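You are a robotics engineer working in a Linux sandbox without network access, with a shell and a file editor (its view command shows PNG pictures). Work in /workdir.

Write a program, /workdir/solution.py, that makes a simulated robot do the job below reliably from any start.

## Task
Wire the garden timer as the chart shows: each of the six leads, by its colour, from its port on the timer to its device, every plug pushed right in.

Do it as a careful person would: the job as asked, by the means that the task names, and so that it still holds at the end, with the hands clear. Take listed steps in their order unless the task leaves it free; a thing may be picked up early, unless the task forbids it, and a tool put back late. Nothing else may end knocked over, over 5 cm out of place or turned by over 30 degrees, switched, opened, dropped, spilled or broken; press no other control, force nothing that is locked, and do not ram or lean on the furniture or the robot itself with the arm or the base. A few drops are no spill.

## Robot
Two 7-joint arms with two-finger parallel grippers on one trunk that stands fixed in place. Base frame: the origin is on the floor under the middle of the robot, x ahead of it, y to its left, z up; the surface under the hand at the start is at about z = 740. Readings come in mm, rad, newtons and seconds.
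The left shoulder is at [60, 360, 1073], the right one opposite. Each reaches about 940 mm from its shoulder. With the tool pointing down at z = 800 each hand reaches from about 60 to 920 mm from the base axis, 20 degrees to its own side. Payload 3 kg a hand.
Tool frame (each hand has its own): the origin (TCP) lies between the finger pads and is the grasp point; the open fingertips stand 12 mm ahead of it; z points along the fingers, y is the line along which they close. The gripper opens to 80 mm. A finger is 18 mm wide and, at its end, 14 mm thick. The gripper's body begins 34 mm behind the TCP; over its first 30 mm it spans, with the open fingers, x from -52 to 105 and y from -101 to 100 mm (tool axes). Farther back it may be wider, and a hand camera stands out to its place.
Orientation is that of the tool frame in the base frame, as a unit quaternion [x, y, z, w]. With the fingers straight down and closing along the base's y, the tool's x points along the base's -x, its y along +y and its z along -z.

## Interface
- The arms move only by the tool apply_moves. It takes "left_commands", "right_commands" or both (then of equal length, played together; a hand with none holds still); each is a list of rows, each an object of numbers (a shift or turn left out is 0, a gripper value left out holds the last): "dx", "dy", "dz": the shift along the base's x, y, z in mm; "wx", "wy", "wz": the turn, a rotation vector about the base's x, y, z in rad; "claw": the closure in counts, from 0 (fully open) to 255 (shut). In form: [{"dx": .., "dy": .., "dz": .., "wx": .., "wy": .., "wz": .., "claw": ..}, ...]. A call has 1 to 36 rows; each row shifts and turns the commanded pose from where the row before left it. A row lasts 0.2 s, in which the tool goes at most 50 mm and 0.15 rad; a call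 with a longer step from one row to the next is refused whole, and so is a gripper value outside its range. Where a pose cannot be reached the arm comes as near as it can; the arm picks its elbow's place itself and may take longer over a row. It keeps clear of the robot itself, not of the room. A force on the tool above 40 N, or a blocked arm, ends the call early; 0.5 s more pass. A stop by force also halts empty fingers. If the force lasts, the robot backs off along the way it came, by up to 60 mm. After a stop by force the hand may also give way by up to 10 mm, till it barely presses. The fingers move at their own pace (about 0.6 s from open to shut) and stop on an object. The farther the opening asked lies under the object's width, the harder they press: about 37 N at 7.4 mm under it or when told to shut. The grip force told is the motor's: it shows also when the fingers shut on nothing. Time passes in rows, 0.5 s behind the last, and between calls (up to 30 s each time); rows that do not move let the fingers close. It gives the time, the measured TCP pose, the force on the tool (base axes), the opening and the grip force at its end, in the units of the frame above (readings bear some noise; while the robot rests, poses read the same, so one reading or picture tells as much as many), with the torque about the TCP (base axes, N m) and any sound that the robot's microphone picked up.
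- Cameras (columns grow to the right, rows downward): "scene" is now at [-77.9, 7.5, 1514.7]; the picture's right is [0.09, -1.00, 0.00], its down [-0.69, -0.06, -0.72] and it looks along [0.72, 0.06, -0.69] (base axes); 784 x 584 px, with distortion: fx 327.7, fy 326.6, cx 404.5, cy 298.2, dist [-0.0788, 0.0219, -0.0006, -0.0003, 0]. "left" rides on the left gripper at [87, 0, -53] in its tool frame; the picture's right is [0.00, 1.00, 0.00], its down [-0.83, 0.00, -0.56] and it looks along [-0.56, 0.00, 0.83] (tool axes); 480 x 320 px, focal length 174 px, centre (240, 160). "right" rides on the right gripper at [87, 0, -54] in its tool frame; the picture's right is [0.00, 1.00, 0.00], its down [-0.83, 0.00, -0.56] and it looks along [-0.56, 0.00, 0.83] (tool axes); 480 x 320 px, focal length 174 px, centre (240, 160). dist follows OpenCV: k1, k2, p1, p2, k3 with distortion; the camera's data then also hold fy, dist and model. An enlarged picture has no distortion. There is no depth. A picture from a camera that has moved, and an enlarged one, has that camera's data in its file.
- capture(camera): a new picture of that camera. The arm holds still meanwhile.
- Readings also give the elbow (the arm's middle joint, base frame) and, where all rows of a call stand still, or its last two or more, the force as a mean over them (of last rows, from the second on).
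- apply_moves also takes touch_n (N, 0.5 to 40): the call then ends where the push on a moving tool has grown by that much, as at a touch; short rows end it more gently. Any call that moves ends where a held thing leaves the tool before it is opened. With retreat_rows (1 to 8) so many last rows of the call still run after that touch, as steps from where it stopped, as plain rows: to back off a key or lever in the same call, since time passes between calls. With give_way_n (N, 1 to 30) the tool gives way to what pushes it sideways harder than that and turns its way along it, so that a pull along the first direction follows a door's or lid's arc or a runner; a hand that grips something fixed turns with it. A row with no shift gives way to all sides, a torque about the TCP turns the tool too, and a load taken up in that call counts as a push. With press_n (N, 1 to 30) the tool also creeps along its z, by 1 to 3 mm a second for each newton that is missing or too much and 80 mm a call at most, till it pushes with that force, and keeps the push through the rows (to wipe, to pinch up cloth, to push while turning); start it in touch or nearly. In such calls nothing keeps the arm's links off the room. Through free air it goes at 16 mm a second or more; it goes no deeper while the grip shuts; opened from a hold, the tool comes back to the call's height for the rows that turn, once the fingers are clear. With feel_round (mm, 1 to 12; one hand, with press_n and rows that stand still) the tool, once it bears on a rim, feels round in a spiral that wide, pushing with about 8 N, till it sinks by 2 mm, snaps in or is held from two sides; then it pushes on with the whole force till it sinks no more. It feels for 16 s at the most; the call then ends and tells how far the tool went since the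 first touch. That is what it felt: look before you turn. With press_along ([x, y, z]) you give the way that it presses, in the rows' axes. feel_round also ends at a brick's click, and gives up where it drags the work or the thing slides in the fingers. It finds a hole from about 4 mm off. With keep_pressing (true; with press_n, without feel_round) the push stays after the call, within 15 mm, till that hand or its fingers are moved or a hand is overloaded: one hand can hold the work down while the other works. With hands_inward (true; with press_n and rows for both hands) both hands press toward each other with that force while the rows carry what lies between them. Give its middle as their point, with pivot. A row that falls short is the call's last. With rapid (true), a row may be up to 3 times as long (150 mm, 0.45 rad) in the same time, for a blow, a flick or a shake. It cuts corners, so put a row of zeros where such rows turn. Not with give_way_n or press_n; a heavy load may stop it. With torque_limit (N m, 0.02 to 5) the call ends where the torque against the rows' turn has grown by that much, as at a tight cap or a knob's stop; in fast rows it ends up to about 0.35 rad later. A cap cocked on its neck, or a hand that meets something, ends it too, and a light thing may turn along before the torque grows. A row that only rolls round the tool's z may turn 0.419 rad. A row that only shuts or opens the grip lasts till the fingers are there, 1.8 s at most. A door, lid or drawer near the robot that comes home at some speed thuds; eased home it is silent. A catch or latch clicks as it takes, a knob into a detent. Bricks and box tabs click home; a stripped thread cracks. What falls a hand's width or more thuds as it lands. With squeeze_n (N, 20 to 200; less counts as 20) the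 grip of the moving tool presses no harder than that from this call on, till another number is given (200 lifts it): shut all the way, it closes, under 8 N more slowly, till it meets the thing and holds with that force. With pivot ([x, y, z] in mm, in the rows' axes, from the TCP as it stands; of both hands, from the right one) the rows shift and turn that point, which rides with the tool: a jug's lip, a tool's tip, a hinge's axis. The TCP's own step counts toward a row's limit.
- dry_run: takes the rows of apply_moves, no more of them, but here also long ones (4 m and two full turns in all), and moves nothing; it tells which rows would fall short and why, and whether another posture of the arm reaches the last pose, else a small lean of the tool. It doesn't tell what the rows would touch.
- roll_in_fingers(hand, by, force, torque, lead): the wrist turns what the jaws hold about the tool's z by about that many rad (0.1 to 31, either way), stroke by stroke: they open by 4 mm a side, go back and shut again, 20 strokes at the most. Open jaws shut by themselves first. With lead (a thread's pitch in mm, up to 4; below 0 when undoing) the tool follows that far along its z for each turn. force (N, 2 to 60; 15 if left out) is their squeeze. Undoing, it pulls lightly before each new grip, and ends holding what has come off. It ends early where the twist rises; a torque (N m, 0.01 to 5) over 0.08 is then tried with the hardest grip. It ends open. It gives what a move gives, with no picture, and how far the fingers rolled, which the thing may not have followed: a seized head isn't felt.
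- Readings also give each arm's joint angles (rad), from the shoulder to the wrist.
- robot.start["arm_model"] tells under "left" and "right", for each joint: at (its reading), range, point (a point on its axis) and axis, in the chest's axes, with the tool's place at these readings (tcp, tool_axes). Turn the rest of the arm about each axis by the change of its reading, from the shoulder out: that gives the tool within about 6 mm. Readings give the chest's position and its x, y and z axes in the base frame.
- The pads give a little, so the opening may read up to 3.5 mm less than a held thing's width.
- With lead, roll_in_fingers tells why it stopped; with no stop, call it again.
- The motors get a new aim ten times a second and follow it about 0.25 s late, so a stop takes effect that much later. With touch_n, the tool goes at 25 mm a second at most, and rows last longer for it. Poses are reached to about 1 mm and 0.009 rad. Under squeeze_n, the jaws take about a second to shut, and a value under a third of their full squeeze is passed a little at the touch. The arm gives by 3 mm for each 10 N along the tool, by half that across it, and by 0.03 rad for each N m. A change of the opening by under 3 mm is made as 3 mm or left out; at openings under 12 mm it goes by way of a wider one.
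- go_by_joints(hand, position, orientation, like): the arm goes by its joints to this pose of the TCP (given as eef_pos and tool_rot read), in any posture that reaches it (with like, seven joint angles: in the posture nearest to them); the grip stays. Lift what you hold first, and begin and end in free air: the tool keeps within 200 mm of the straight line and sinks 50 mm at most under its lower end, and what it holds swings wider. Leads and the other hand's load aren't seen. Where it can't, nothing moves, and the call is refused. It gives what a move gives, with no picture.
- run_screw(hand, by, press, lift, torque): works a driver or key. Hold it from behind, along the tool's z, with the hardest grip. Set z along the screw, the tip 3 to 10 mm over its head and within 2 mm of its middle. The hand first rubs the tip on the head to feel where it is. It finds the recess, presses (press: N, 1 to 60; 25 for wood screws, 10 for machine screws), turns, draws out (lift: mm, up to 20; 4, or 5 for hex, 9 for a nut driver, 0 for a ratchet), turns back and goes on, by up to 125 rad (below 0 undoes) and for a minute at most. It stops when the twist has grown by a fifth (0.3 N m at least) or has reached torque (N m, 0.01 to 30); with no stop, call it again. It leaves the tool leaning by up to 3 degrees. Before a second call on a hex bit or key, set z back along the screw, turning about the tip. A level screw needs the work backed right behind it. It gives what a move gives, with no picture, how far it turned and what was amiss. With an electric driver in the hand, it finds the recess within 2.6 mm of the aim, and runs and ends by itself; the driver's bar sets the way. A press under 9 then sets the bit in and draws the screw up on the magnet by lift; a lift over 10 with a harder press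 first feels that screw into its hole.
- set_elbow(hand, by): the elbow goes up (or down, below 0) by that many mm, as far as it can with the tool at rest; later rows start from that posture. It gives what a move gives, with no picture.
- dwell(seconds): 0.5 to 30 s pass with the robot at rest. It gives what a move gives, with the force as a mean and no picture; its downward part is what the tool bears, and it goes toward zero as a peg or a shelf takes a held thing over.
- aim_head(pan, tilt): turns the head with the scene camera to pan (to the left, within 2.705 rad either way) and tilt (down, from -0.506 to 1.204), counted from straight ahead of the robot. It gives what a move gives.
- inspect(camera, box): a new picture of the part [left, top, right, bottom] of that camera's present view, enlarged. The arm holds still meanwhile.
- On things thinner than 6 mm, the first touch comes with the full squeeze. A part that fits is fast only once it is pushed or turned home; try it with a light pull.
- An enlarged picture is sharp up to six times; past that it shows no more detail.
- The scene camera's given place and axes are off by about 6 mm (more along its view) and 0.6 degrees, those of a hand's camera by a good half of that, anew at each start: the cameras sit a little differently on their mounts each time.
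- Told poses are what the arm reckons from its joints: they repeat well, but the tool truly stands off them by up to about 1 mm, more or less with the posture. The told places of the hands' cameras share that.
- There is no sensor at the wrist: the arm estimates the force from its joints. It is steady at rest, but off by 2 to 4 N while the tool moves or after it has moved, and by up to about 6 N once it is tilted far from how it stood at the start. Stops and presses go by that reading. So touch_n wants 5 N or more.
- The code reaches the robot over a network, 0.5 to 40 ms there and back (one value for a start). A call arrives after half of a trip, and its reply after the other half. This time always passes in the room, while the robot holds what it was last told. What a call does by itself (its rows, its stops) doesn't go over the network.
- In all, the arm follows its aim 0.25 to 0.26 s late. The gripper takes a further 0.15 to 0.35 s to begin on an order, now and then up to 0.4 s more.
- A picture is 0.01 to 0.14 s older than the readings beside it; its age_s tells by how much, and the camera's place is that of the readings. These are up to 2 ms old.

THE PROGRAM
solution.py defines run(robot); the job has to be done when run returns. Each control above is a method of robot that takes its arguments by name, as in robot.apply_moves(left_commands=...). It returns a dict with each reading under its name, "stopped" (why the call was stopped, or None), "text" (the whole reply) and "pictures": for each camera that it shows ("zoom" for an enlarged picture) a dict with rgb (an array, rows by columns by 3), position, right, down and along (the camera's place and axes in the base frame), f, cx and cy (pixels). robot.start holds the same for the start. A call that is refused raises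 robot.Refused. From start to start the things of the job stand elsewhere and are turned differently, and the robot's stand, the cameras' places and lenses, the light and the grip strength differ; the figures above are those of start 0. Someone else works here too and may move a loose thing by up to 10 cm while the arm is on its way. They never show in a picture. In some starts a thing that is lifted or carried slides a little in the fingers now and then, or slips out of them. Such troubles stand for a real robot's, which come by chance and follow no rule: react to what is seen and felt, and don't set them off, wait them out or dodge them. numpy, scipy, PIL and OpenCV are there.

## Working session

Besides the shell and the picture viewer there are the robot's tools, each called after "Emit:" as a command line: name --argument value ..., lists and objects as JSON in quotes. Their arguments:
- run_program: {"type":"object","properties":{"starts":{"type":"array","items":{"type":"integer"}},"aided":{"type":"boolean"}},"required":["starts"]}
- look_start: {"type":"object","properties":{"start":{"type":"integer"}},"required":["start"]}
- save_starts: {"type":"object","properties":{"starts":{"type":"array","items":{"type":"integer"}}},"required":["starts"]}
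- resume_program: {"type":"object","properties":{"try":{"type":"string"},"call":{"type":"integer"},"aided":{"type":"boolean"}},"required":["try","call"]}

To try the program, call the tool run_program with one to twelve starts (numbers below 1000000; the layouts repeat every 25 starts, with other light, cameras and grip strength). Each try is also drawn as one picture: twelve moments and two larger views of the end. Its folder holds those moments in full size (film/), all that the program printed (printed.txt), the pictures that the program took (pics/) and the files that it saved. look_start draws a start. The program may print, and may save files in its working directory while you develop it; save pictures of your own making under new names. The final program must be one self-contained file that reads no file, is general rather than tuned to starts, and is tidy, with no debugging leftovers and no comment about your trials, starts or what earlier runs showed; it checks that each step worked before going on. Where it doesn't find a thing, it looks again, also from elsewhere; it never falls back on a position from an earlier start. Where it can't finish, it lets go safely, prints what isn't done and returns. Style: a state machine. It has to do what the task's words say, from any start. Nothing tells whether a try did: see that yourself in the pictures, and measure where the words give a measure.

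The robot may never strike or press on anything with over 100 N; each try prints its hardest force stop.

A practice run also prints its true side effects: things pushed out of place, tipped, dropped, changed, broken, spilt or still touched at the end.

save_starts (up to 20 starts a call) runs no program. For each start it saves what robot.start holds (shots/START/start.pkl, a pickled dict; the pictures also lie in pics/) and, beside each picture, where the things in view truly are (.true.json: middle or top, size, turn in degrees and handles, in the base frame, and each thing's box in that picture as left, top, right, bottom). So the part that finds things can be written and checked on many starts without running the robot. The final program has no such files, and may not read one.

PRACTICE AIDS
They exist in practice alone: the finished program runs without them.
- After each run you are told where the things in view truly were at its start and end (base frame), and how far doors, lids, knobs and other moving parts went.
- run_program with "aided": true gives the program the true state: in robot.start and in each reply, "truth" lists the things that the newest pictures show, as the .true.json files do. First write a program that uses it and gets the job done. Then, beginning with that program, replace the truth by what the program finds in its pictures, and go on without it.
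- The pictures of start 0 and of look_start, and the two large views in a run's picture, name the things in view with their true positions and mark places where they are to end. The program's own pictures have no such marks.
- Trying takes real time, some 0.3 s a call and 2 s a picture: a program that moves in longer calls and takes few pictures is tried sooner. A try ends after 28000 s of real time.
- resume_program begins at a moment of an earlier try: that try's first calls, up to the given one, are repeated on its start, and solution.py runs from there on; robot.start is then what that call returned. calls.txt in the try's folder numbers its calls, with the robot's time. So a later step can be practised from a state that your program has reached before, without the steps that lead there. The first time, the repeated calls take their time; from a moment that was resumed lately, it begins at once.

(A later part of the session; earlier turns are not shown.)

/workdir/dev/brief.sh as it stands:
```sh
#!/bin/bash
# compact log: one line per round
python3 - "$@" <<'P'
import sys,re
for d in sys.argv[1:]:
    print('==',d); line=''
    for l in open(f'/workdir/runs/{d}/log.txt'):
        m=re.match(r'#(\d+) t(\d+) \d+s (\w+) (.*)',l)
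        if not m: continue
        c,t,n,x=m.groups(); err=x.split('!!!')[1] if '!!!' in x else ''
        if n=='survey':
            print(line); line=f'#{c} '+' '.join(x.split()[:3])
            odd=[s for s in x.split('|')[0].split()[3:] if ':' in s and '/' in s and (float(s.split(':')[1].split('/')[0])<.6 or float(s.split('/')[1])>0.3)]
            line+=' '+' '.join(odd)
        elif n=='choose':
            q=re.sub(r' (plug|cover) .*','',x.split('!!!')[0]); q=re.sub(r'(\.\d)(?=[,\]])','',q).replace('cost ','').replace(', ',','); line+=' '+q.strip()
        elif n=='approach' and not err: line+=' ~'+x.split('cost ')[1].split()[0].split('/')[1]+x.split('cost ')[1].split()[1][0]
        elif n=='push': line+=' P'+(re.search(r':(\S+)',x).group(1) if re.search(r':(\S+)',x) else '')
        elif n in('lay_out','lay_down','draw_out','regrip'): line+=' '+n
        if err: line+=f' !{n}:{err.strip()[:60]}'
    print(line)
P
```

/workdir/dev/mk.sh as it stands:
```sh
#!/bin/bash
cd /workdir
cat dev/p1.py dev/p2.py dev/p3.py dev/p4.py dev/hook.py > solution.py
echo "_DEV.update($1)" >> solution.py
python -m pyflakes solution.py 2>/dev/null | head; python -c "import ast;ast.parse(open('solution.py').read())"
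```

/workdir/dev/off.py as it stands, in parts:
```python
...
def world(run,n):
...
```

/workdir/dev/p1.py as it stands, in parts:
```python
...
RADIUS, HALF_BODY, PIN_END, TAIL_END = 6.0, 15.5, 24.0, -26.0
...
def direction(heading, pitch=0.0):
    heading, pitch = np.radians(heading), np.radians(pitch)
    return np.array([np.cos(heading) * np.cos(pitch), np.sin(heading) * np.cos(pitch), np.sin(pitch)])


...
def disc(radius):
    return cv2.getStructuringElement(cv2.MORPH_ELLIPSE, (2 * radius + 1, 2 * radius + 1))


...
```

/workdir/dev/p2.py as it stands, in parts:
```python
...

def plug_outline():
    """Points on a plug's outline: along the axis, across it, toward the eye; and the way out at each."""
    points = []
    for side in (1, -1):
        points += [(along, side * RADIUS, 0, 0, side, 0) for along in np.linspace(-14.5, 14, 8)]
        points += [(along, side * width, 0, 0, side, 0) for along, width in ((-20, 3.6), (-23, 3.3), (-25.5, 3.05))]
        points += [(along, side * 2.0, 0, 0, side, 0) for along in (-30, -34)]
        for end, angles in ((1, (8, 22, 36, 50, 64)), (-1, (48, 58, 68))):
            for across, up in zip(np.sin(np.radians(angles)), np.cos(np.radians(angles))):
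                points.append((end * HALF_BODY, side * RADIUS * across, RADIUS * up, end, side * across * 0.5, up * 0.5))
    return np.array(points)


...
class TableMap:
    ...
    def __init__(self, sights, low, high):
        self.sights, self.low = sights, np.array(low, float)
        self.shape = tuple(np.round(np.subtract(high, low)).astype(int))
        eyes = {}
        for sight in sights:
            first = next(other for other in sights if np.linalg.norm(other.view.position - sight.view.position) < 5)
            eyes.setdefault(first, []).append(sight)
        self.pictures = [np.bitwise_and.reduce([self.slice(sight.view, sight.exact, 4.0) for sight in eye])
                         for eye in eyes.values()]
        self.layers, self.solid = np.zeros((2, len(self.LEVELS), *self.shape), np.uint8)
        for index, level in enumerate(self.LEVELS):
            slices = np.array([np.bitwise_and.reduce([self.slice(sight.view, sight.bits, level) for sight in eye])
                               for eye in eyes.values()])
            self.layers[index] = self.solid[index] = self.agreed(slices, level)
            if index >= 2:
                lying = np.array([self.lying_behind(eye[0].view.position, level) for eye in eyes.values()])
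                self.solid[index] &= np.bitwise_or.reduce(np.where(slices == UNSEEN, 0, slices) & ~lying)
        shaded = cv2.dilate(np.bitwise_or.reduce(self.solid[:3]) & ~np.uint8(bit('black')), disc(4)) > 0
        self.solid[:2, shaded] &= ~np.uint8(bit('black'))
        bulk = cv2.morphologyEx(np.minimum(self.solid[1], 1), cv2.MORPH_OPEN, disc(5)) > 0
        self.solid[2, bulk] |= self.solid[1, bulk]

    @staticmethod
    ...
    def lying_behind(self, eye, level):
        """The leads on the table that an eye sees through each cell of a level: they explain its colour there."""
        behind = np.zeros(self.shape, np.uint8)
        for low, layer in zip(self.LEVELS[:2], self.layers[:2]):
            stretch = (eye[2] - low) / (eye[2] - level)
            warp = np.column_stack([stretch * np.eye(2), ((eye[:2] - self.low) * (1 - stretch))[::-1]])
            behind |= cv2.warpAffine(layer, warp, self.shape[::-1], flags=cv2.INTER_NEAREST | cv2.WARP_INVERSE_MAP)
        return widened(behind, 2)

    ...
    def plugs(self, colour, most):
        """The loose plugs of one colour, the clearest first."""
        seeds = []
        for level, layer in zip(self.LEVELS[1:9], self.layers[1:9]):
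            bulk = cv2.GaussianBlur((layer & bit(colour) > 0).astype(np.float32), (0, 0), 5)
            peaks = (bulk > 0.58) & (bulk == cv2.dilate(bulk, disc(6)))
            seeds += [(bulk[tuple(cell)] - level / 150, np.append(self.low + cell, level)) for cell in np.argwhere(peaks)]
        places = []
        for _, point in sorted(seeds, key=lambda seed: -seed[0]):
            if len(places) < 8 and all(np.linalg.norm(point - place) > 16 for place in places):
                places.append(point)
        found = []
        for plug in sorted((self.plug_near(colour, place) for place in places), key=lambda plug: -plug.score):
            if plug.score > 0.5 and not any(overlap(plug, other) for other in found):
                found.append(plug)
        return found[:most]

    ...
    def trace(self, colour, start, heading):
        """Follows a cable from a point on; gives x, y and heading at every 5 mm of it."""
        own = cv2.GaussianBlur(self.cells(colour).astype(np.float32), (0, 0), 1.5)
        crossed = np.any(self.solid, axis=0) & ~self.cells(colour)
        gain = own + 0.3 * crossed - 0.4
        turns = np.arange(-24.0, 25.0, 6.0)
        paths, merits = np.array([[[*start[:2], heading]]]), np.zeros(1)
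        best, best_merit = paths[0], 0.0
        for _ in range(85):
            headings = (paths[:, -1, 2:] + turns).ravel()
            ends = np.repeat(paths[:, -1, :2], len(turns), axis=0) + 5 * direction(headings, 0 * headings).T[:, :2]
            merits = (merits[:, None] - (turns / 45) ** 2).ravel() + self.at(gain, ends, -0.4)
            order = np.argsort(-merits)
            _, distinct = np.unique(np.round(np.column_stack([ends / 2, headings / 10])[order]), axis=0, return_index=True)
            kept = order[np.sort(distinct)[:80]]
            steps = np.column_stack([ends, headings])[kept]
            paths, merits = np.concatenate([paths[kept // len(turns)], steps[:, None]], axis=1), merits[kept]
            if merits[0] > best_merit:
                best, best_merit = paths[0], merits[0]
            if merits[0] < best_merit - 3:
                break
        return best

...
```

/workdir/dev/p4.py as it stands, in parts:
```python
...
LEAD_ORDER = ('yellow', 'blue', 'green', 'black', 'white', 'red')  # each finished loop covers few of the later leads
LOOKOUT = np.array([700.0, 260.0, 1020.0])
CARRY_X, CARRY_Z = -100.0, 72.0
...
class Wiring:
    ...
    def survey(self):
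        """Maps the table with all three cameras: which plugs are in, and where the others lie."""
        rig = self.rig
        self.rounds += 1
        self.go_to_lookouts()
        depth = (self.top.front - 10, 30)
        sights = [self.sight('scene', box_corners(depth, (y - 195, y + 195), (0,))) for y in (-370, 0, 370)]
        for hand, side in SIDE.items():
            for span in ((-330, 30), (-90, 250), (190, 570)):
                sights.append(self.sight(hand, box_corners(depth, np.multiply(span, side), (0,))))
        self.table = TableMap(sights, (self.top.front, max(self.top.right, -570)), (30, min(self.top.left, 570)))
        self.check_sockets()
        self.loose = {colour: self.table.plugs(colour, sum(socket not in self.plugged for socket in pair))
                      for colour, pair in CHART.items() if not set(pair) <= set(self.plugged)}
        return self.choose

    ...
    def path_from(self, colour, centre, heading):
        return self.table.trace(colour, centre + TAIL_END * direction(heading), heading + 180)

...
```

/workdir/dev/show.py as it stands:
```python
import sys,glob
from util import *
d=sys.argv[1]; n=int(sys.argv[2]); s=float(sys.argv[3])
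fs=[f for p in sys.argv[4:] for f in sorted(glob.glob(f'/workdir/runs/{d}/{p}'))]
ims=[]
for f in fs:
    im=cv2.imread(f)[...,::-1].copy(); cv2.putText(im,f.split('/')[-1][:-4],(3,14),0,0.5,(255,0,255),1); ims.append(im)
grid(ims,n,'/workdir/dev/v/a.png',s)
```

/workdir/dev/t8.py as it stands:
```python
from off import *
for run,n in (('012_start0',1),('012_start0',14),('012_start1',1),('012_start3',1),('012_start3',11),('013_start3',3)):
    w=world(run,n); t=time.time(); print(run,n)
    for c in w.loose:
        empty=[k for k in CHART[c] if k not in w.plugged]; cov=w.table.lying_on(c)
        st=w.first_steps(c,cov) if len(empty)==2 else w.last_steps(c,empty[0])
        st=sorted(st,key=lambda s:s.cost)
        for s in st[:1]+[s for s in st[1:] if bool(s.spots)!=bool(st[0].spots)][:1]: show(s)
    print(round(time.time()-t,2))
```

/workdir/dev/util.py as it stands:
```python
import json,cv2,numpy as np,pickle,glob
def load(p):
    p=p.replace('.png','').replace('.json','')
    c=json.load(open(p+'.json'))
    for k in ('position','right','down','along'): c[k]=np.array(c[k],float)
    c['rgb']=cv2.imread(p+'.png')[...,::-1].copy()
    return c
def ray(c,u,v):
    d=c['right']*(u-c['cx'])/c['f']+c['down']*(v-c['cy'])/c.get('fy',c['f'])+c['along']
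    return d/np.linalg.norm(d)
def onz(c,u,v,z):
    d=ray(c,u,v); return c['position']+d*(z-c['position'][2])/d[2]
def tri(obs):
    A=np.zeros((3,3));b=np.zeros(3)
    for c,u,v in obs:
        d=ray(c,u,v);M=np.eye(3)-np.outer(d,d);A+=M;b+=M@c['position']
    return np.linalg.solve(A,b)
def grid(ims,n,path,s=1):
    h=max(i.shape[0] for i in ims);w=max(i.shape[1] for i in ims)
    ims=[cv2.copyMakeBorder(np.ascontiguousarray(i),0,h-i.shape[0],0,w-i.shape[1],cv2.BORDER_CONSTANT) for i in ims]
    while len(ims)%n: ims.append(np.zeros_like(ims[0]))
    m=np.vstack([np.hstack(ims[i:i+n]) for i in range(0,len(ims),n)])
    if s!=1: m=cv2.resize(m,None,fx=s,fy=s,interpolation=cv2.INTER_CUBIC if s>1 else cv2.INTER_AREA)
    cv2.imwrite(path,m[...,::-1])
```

View /workdir/dev/v/a.png

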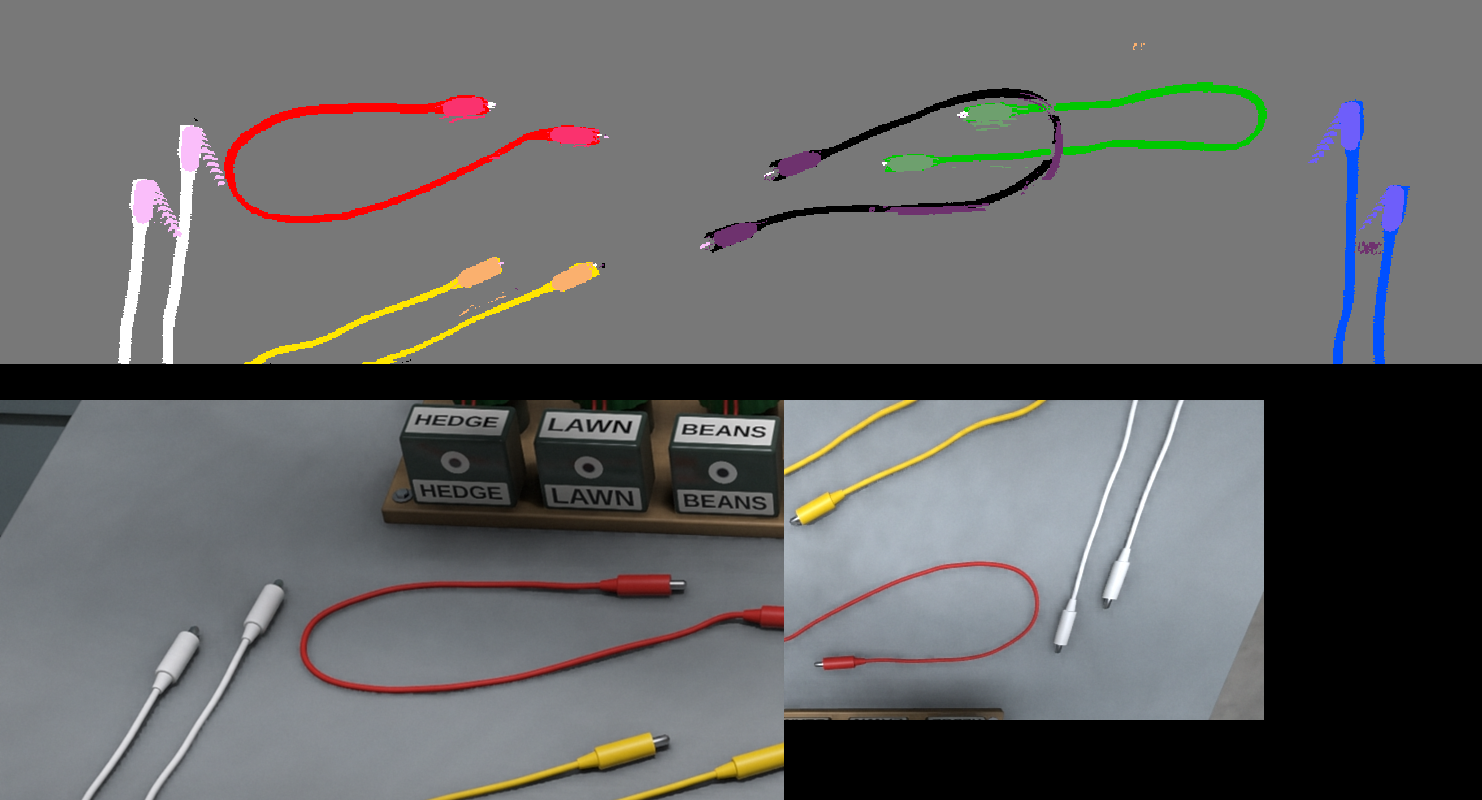

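```bash
cd /workdir/dev && python - <<'E'
s=open('p2.py').read()
s=s.replace('''        for low, layer in zip(self.LEVELS[:2], self.layers[:2]):
''','''        for low, layer in zip(self.LEVELS, (*self.layers[:2], self.layers[2] * bulky(self.layers[2]))[:2 + (level > 10)]):
''')
s=s.replace('''        bulk = cv2.morphologyEx(np.minimum(self.solid[1], 1), cv2.MORPH_OPEN, disc(5)) > 0
        self.solid[2, bulk] |= self.solid[1, bulk]
''','''        self.solid[2] |= self.solid[1] * bulky(self.solid[1])
''')
s=s.replace('''def plug_outline():''','''def bulky(layer):
    """Where a layer of the map is as wide as a plug."""
    return cv2.morphologyEx(np.minimum(layer, 1), cv2.MORPH_OPEN, disc(5))


def plug_outline():''')
s=s.replace('''                found.append(plug)
        return found[:most]''','''                found.append(plug._replace(centre=np.append(plug.centre[:2], RADIUS), pitch=0.0) if plug.centre[2] < 8.5 else plug)
        return found[:most]''')
open('p2.py','w').write(s)
s=open('p4.py').read()
s=s.replace("np.array([700.0, 260.0, 1020.0])","np.array([700.0, 310.0, 1020.0])").replace("((-330, 30), (-90, 250), (190, 570))","((-250, 60), (-10, 300), (240, 570))")
open('p4.py','w').write(s)
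E
python t8.py | tail -22 | cut -c1-60; ./mk.sh "stop=40"
```

```text
  black->POWER right 9.1/0.8 direct [-150.5, 5.5, 14.0, 110.
1.74
012_start3 11
  green->None right 7.2/2.2 CABLE [-62.4, -402.0, 13.1, 4.2,
  green->ZONE 1 right 35.8/19.4 RELAY [-60.0, -198.9, 17.4, 
  blue->None right 7.7/2.7 CABLE [-250.7, -345.4, 12.0, 24.6
  blue->ZONE 4 right 42.4/26.5 direct [-165.5, -164.1, 14.0,
0.52
013_start3 3
  green->None right 6.9/1.9 CABLE [-67.5, -399.3, 12.0, 160.
  green->LAWN right 20.6/4.5 RELAY [-98.2, -130.7, 16.4, 95.
  yellow->ZONE 2 left 1.0/0.7 direct [-184.9, 132.2, 14.0, -
  yellow->None left 7.3/2.3 CABLE [-241.0, 355.5, 12.0, -77.
  red->ZONE 3 left 6.7/2.1 direct [-77.4, 128.5, 16.4, -90.8
  red->None left 6.8/1.8 CABLE [-133.7, 372.4, 12.0, -121.3,
  blue->ZONE 4 right 2.7/1.1 direct [-135.8, -500.5, 14.0, -
  blue->None right 8.5/3.5 CABLE [-250.8, -458.8, 12.0, 0.3,
  white->RAIN left 3.9/2.2 direct [-131.1, 459.2, 14.0, -5.3
  white->None left 8.9/3.9 CABLE [-250.1, 440.5, 12.0, 2.1, 
  black->POWER right 1.1/0.8 direct [-150.5, 4.5, 14.0, 110.
  black->None right 6.7/1.7 CABLE [-72.3, -244.3, 12.0, 8.2,
1.55
```

Emit:
run_program --starts '[1]'

```text
start 1: the program ran to its end; ended at 1157 s after 911 calls; force stops 0; side effects: none; picture: runs/014_start1/film.png
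truly, at the start (base frame, mm): green lead middle [622.0, -255.0, 745.0]; green plug middle [606.0, -91.0, 746.0], turned 21.0 degrees; green plug middle [646.0, -153.0, 746.0], turned -175.0 degrees; yellow lead middle [623.0, 128.0, 745.0]; yellow plug middle [570.0, -33.0, 746.0], turned 166.0 degrees; yellow plug middle [616.0, 27.0, 746.0], turned 170.0 degrees; red lead middle [659.0, 115.0, 744.0]; red plug middle [720.0, -40.0, 746.0], turned -156.0 degrees; red plug middle [721.0, 29.0, 746.0], turned -159.0 degrees; blue lead middle [588.0, -344.0, 744.0]; blue plug middle [582.0, -178.0, 746.0], turned -9.0 degrees; blue plug middle [618.0, -241.0, 746.0], turned -3.0 degrees; white lead middle [660.0, 109.0, 744.0]; white plug middle [643.0, -58.0, 746.0], turned 6.0 degrees; white plug middle [676.0, 8.0, 746.0], turned -6.0 degrees; black lead middle [637.0, -341.0, 742.0]
truly, at the end (base frame, mm): green lead middle [644.0, 28.0, 758.0]; green plug middle [762.0, 147.0, 787.0], turned -87.0 degrees; green plug middle [762.0, -10.0, 787.0], turned 83.0 degrees; yellow lead middle [693.0, 66.0, 776.0]; yellow plug middle [761.0, -45.0, 787.0], turned -93.0 degrees; yellow plug middle [762.0, 224.0, 787.0], turned -89.0 degrees; red lead middle [667.0, -202.0, 765.0]; red plug middle [762.0, -347.0, 787.0], turned 89.0 degrees; red plug middle [761.0, -82.0, 787.0], turned 89.0 degrees; blue lead middle [661.0, -80.0, 763.0]; blue plug middle [762.0, 69.0, 787.0], turned -88.0 degrees; blue plug middle [762.0, -118.0, 787.0], turned -81.0 degrees; white lead middle [652.0, -275.0, 762.0]; white plug middle [762.0, -425.0, 787.0], turned 89.0 degrees; white plug middle [762.0, -154.0, 786.0], turned -90.0 degrees; black lead middle [646.0, -273.0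, 765.0]
No plug is seen in 24 V.
take: the fingers met something beside the red lead
approach: the red plug isn't seen where it was
draw_out: the red lead was held up: stopped in row 8 (right hand): the force on the tool changed by as much as was asked; the commanded pose now lies on the row's line, as far along as the tool got
All twelve plugs are seen right in.
rounds 27 troubles 3 t 1156.6
```

```bash
cd /workdir/dev && ./brief.sh 014_start1; grep calibrate ../runs/014_start1/log.txt; python show.py 014_start1 3 0.5 'top0[789]*' 'top1*' 'top2*'
```

```text
== 014_start1

#34 R1 in 0  green->ZONE 1 right 1.2/0.7 direct [-129,-57,14,94,16,0] ~0.7d P0.99/-1.5
#67 R2 in 1  green->LAWN right 3.2/3.2 RELAY [-173,7,14,85,16,0] ~3.4R lay_down
#93 R3 in 1  green->LAWN left 0.9/0.9 direct [-141,-17,14,32,16,0] ~0.9d P0.98/0.2
#127 R4 in 2  blue->ZONE 4 right 1.1/0.7 direct [-158,-143,14,85,16,0] ~0.7d P0.98/0.5
#162 R5 in 3  blue->BEANS right 0.7/0.7 direct [-207,-60,14,35,16,0] ~0.7d P0.99/-0.5
#199 R6 in 4  black->24 V right 2.1/2.0 direct [-78,-160,16,67,0,-12] ~5.9R lay_down
#227 R7 in 4  black->24 V right 2.3/2.0 direct [-79,-90,16,52,0,-12] ~5.4R lay_down
#255 R8 in 4  black->POWER right 1.5/0.8 direct [-115,-76,14,31,16,0] ~0.8d P0.21/0.2
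#290 R9 in 5  black->24 V right 5.9/5.9 direct [-104,-104,14,-17,16,0] ~6.4d P0.09/8.8
#325 R10 in 5 bla-169:0.07/9.0 black->24 V right 5.4/5.4 RELAY [-39,-157,16,20,16,-7] ~6.6R lay_down
#354 R11 in 5  black->24 V right 0.8/0.8 direct [-133,-150,14,-29,16,0] ~0.7d P0.17/5.0
#391 R12 in 6  white->None left 11.0/6.0 BEND [-130,251,12,-84,0,0] ~5.9B draw_out lay_out
#423 R13 in 6  white->SENSOR left 6.5/3.2 RELAY [-102,365,15,-3,12,0] ~3.2R lay_down
#453 R14 in 6  white->SENSOR right 4.1/0.9 direct [-117,190,14,-16,16,0] ~0.9d P-0.06/4.8
#491 R15 in 7  white->RAIN right 2.4/2.4 direct [-178,109,14,94,14,0] ~1.7d P0.90/1.8
#528 R16 in 8  yellow->None left 7.8/2.8 BEND [-102,425,12,-97,0,0] ~2.7B draw_out lay_out
#560 R17 in 8  yellow->HEDGE left 9.5/1.7 direct [-160,414,15,9,19,0] ~7.1d P0.99/4.8 P0.98/0.8
#608 R18 in 9  yellow->ZONE 2 left 5.8/5.8 direct [-122,371,14,-79,16,0] ~4.1d P0.76/3.5
#645 R19 in 10 yel54:0.45/-0.8 red->None right 11.3/6.3 BEND [-142,27,12,-18,0,0] ~6.2B draw_out lay_out
#679 R20 in 10  red->ROSES right 4.5/3.3 direct [-110,-395,14,39,13,0] ~1.5d !take:the fingers met something beside the red lead
#705 R21 in 10  red->ZONE 3 right 3.8/0.6 direct [-244,-438,14,-16,16,0] !approach:the red plug isn't seen where it was
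#728 R22 in 10  red->ZONE 3 right 7.9/5.0 direct [-139,-415,14,58,16,0] ~1.1d P0.89/2.0
#767 R23 in 11  red->ROSES right 20.3/11.8 CABLE [-191,131,15,108,0,0] ~12.6C draw_out
#797 R24 in 11  red->ROSES right 14.3/8.3 CABLE [-68,35,43,-59,0,0] ~7.6C draw_out !draw_out:the red lead was held up: stopped in row 8 (right hand): the
#826 R25 in 11  red->ROSES right 11.5/5.5 CABLE [-116,31,31,-41,0,0] ~4.7C draw_out lay_out
#857 R26 in 11  red->ROSES right 0.7/0.7 direct [-156,-130,14,-69,16,0] ~0.8d P0.99/0.2
#895 R27 in 12  
#4 t23 19s calibrate [776.7, -100.6, 739.7] 0.08 top TableTop(front=-251.0, left=599.0, right=-600.0) 
```

View /workdir/dev/v/a.png

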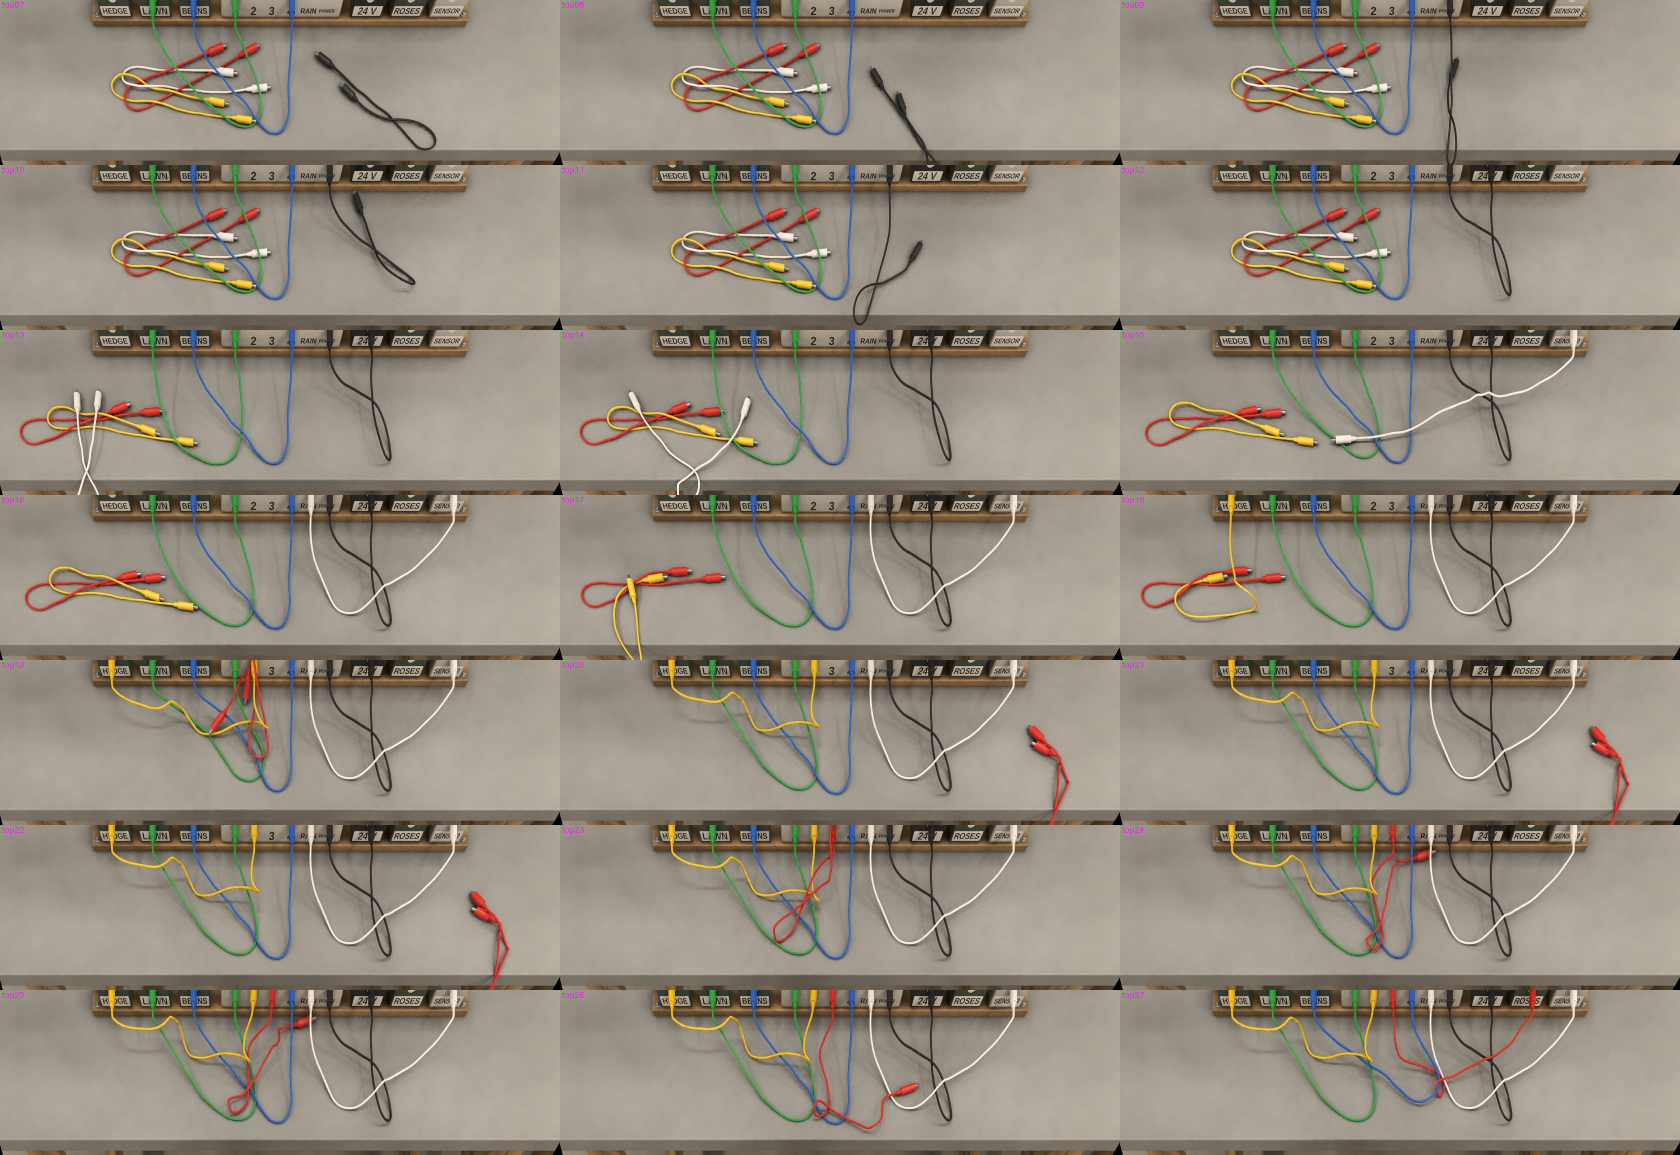

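```bash
cd /workdir/dev && cp ../solution.py old1/sol_014.py && awk '/R9 in/,/R10 in/' ../runs/014_start1/log.txt | cut -c1-200; awk '/R16 in/,/R19 in/' ../runs/014_start1/log.txt | cut -c1-200; python show.py 014_start1 4 0.8 'push09*' 'push11*' 'push14*' 'push17*' 'push18*' 'push22*' 'push08*'; cp v/a.png v/b.png; python show.py 014_start1 1 0.8 near09.jpg near17.jpg near20.jpg; python - <<'E'
import json,glob
for f in sorted(glob.glob('/workdir/shots/*/pics/000_scene.true.json'))[:3]:
    t=json.load(open(f)); t=t['things'] if isinstance(t,dict) else t
    print([(x['name'],x.get('centre')) for x in t if 'plug' not in x['name'] and 'lead' not in x['name']])
E
```

```text
#290 t356 8s survey R9 in 5 gre247:1.00/-3.0 blu169:1.00/-3.0 gre90:1.00/-3.0 blu-18:1.00/-2.5 bla-90:1.00/-2.8 | yel(-196,72,6 h-99 0.96) yel(-160,126,6 h-100 0.88) red(-54,128,6 h-68 0.85) red(-56,6
#304 t356 0s choose black->24 V right cost 5.9/5.9 direct [-104.0, -104.9, 14.0, -17.6, 16.0, 0.0] plug [-93.2, -108.4, 6.0] h-18 p0 s0.86 cover yel<red2,whi2,gre3 red<whi2,blu3,gre3,yel2 whi<red1,blu
#304 t364 4s approach black->24 V right cost 12.3/6.4 direct [-103.8, -105.1, 14.0, -17.0, 15.9, 0.0] plug [-92.8, -108.5, 5.3] h-17 p-0 s0.83 
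      stopped: stopped in row 11 (right hand): the force on the tool changed by as much as was asked; the commanded pose now 
#310 t371 8s take [-102.9, -104.7, 16.8, -16.9, 16.1, 0.2] gap 10.4 F [0.0, 1.0, 1.6]  
#314 t374 5s lift [-110.9, -102.5, 82.0, -16.9, 16.1, 0.2] gap 10.4 F [0.2, 0.6, -1.4]  
#315 t378 6s bring [-111.0, -168.0, 76.4, -0.3, 16.3, -0.4] gap 10.4 F [-0.8, 0.1, 1.0]  
#316 t383 8s insert [-39.2, -168.4, 59.2, 0.1, 16.1, -0.1] gap 10.4 F [-0.7, 0.6, -1.0]  
#318 t389 9s push [-20.3, -168.3, 59.7, 0.1, 16.1, -0.1] gap 10.4 F [-2.6, -0.1, 1.0] bla-169:0.09/8.8 
#323 t392 2s let_go  
#325 t394 8s survey R10 in 5 gre247:1.00/-3.0 blu169:1.00/-3.0 gre90:1.00/-3.0 blu-18:1.00/-2.8 bla-90:1.00/-2.0 bla-169:0.07/9.0 | yel(-196,72,6 h-100 0.96) yel(-160,126,6 h-100 0.89) red(-55,129,6 h
#528 t673 7s survey R16 in 8 gre247:1.00/-3.0 blu169:1.00/-3.0 gre90:1.00/-3.0 blu-18:1.00/-2.8 whi-54:1.00/-2.5 bla-90:1.00/-2.2 bla-169:1.00/-2.8 whi-325:1.00/-3.0 | yel(-178,189,6 h-98 0.89) yel(-1
#543 t673 0s choose yellow->None left cost 7.8/2.8 BEND [-102.4, 425.5, 12.0, -97.7, 0.0, 0.0] cover red<yel2 
#543 t682 4s approach yellow->None left cost 10.5/2.7 BEND [-103.8, 425.7, 12.0, -97.7, 0.0, 0.0] 
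      stopped: stopped in row 11 (left hand): the force on the tool changed by as much as was asked; the commanded pose now l
#549 t688 5s take [-103.2, 425.2, 12.7, -97.4, -0.1, -0.4] gap 1.8 F [-1.0, 0.6, 0.3]  
#553 t696 17s draw_out [-119.0, 555.7, 103.1, -97.4, -0.1, -0.4] gap 1.8 F [0.6, 0.3, -0.8]  
#554 t726 56s lay_out [-321.2, 400.3, 23.4, 11.1, -0.0, -0.1] gap 1.8 F [1.4, 1.2, 0.4]  
#558 t728 3s let_go  
#560 t731 7s survey R17 in 8 gre247:1.00/-3.0 blu169:1.00/-2.8 gre90:1.00/-3.0 blu-18:1.00/-2.2 whi-54:1.00/-2.0 bla-90:1.00/-1.5 bla-169:0.99/-2.8 whi-325:1.00/-3.0 | yel(-150,416,12 h9 0.88) yel(-12
#575 t731 0s choose yellow->HEDGE left cost 9.5/1.7 direct [-160.5, 414.0, 15.9, 9.0, 19.6, 0.0] plug [-150.0, 415.7, 11.8] h9 p4 s0.88 cover red<bla1,yel2,whi1 
#575 t738 4s approach yellow->HEDGE left cost 16.5/7.1 direct [-156.7, 414.9, 16.2, 8.9, 21.1, 0.0] plug [-149.0, 416.1, 12.1] h9 p5 s0.97 
#581 t745 6s take [-156.1, 415.4, 14.8, 9.0, 21.0, 0.1] gap 10.6 F [-0.5, 1.0, 0.4]  
#585 t748 5s lift [-164.3, 413.9, 74.2, 8.9, 16.0, 0.1] gap 10.6 F [-0.7, 1.4, -3.5]  
#586 t753 8s bring [-107.2, 325.8, 70.5, 0.1, 16.0, -0.1] gap 10.6 F [-0.5, 2.6, -1.2]  
#587 t758 7s insert [-34.8, 325.2, 50.8, 0.1, 16.0, -0.1] gap 10.6 F [-1.0, 1.6, -0.4]  
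#589 t768 12s push [-30.6, 326.4, 51.9, 0.1, 16.0, -0.1] gap 10.6 F [0.9, 0.4, -1.4] yel325:0.99/4.8 
#597 t772 6s bring_back [-107.6, 324.3, 69.7, -0.4, 16.1, -0.1] gap 10.6 F [2.3, 0.5, -1.9]  
      stopped: stopped in row 10 (left hand): it sank and bears again, or is held from two sides; the commanded pose is now t
      feel: []
#598 t789 20s insert [-21.2, 325.7, 51.9, -1.2, 14.2, 0.0] gap 10.6 F [-2.7, 0.9, -1.0]  
#601 t794 6s push [-19.5, 325.8, 51.3, -1.3, 14.1, 0.0] gap 10.6 F [-4.4, -0.8, -2.5] yel325:0.98/0.8 
#606 t797 2s let_go  
#608 t800 7s survey R18 in 9 yel325:1.00/-2.8 gre247:1.00/-3.0 blu169:1.00/-3.0 gre90:1.00/-3.0 blu-18:1.00/-2.2 whi-54:1.00/-2.0 bla-90:1.00/-2.0 bla-169:0.99/-2.8 whi-325:1.00/-2.5 | yel(-122,369,6 
#623 t800 0s choose yellow->ZONE 2 left cost 5.8/5.8 direct [-122.9, 371.7, 14.0, -79.0, 16.0, 0.0] plug [-122.5, 369.4, 6.0] h-79 p0 s0.91 cover red<yel2 
#623 t808 4s approach yellow->ZONE 2 left cost 9.9/4.1 direct [-125.7, 379.9, 13.8, -78.6, 13.6, 0.0] plug [-123.6, 369.6, 6.9] h-79 p-2 s0.92 
      stopped: stopped in row 11 (left hand): the force on the tool changed by as much as was asked; the commanded pose now l
#629 t815 8s take [-125.7, 380.2, 14.1, -78.9, 13.8, 0.0] gap 12.0 F [-0.4, 0.2, 1.1]  
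#633 t818 11s lift [-126.7, 388.3, 78.3, -78.6, 16.5, 0.1] gap 11.6 F [-1.2, 1.2, -1.8]  
#634 t833 64s bring [-113.9, 53.0, 71.7, -0.3, 15.7, -0.1] gap 11.4 F [-0.9, 2.3, -1.1]  
#636 t838 28s insert [-39.3, 53.4, 54.2, -0.3, 16.0, 0.4] gap 11.4 F [-1.0, 2.3, -0.3]  
#638 t844 31s push [-22.4, 54.6, 54.6, -0.3, 16.0, 0.4] gap 11.0 F [-1.9, 2.9, -0.1] yel54:0.76/3.5 
#643 t847 8s let_go  
#645 t850 8s survey R19 in 10 yel325:1.00/-2.8 gre247:1.00/-3.0 blu169:1.00/-2.8 gre90:1.00/-2.5 yel54:0.45/-0.8 blu-18:1.00/-2.5 whi-54:1.00/-2.0 bla-90:1.00/-2.0 bla-169:1.00/-2.8 whi-325:1.00/-2.2 
[]
[]
[]
```

View /workdir/dev/v/b.png

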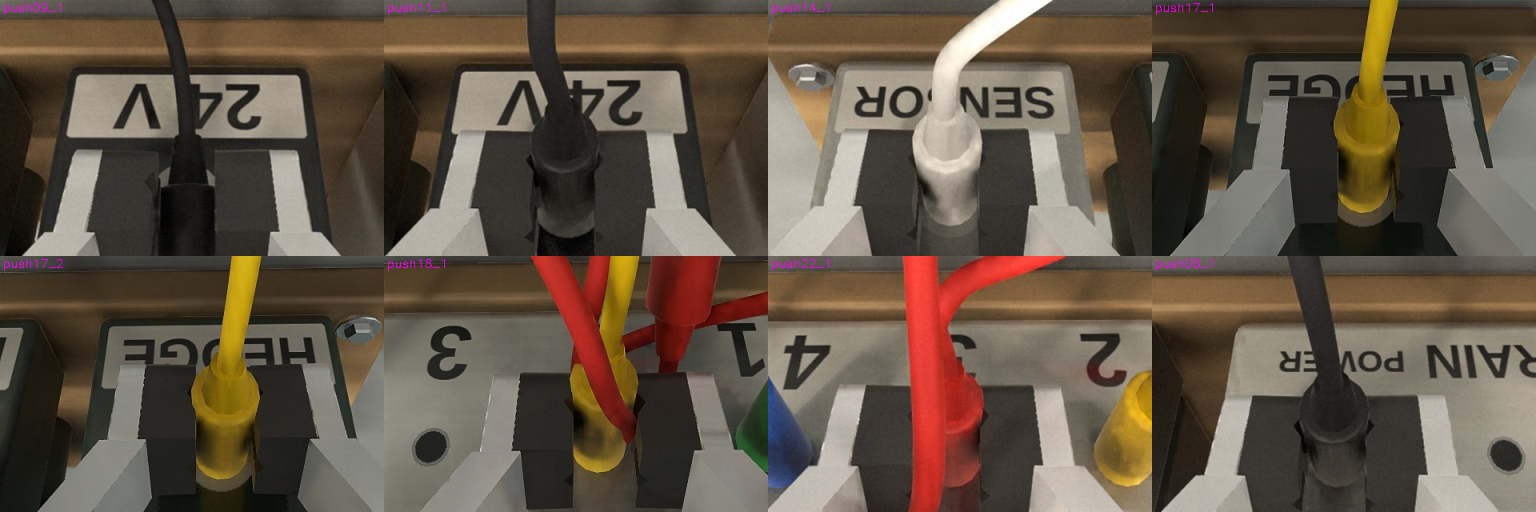

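View /workdir/dev/v/a.png

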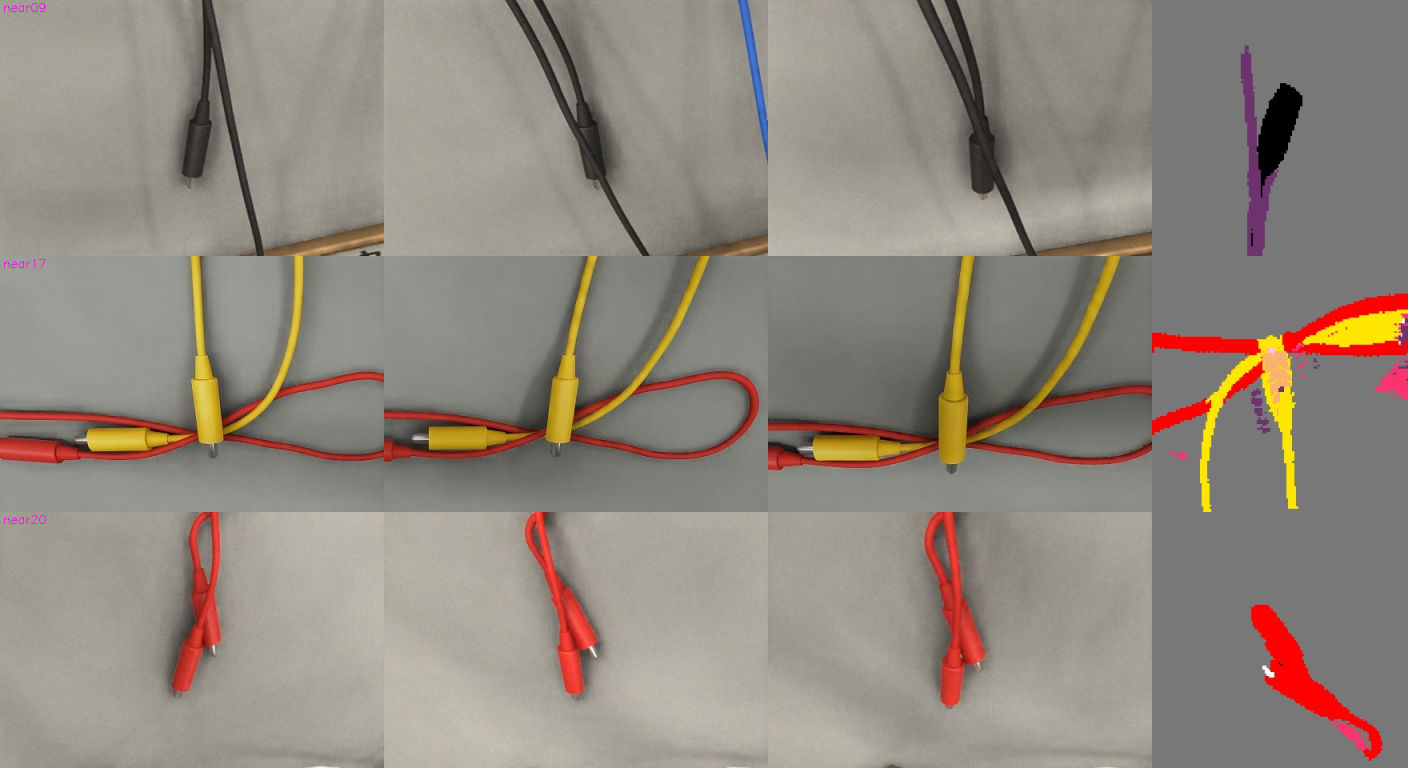

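```bash
cd /workdir/dev && sed -i 's/for _ in range(85):/for _ in range(115):/' p2.py && cat > t9.py <<'E'
from off import *
for run,n in (('012_start0',1),('012_start1',1),('012_start3',1)):
    w=world(run,n); o=[]
    for c,ps in w.loose.items():
        if len(ps)<2: continue
        r=[]
        for a,b in (ps,ps[::-1]):
            path=w.path_from(c,a.centre,a.heading); tail=b.centre+TAIL_END*direction(b.heading)
            d=np.linalg.norm(path[:,:2]-tail[:2],axis=1); d[:30]=999
            r.append((5*int(d.argmin()),int(d.min())))
        o.append(f'{c[:3]}{r}')
    print(run,*o)
E
python t9.py; grep -h -A0 ' take ' ../runs/01[24]*/log.txt | grep -o 'gap [0-9.]*' | sort -k2 -n | uniq -c | tr '\n' ' '; cat ../shots/0/pics/000_scene.true.json | head -c 600
```

```text
012_start0 gre[(460, 0), (460, 0)] yel[(460, 1), (465, 2)] red[(455, 1), (455, 2)] blu[(450, 2), (450, 1)] whi[(150, 218), (150, 91)] bla[(465, 1), (450, 42)]
012_start1 gre[(465, 2), (465, 1)] yel[(465, 2), (465, 1)] red[(455, 1), (455, 0)] blu[(455, 1), (455, 1)] whi[(455, 0), (460, 2)] bla[(455, 2), (460, 1)]
012_start3 gre[(455, 2), (460, 0)] yel[(150, 87), (150, 217)] red[(455, 1), (455, 1)] blu[(150, 218), (150, 91)] whi[(455, 2), (460, 0)] bla[(465, 0), (465, 1)]
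      1 gap 1.2       1 gap 1.6       3 gap 1.8       3 gap 2.0       2 gap 2.2       1 gap 2.4       3 gap 2.6       1 gap 2.7       1 gap 9.2       1 gap 9.7       1 gap 9.9       1 gap 10.0       1 gap 10.1       2 gap 10.2      12 gap 10.4       2 gap 10.5      16 gap 10.6       4 gap 10.7      12 gap 10.8       5 gap 10.9       1 gap 11.0       1 gap 11.2       1 gap 12.0       1 gap 19.6 {"time_s": 0.0, "things": [{"name": "green lead", "centre": [658.0, -194.0, 742.0], "corners": [[673.0, -296.0, 742.0], [641.0, -50.0, 746.0], [641.0, -50.0, 746.0], [645.0, -297.0, 742.0]], "top_z": 746.0, "box": [441, 312, 520, 327]}, {"name": "green plug", "centre": [641.0, -27.0, 746.0], "size": [12.0, 12.0, 50.0], "yaw": 174.0, "tilt": 90, "foot_top_z": [740.0, 752.0], "box": [426, 317, 441, 321]}, {"name": "green plug", "centre": [677.0, -91.0, 746.0], "size": [12.0, 12.0, 50.0], "yaw": -162.0, "tilt": 89, "foot_top_z": [740.0, 753.0], "box": [446, 311, 461, 314]}, {"name": "yellow lead"
```

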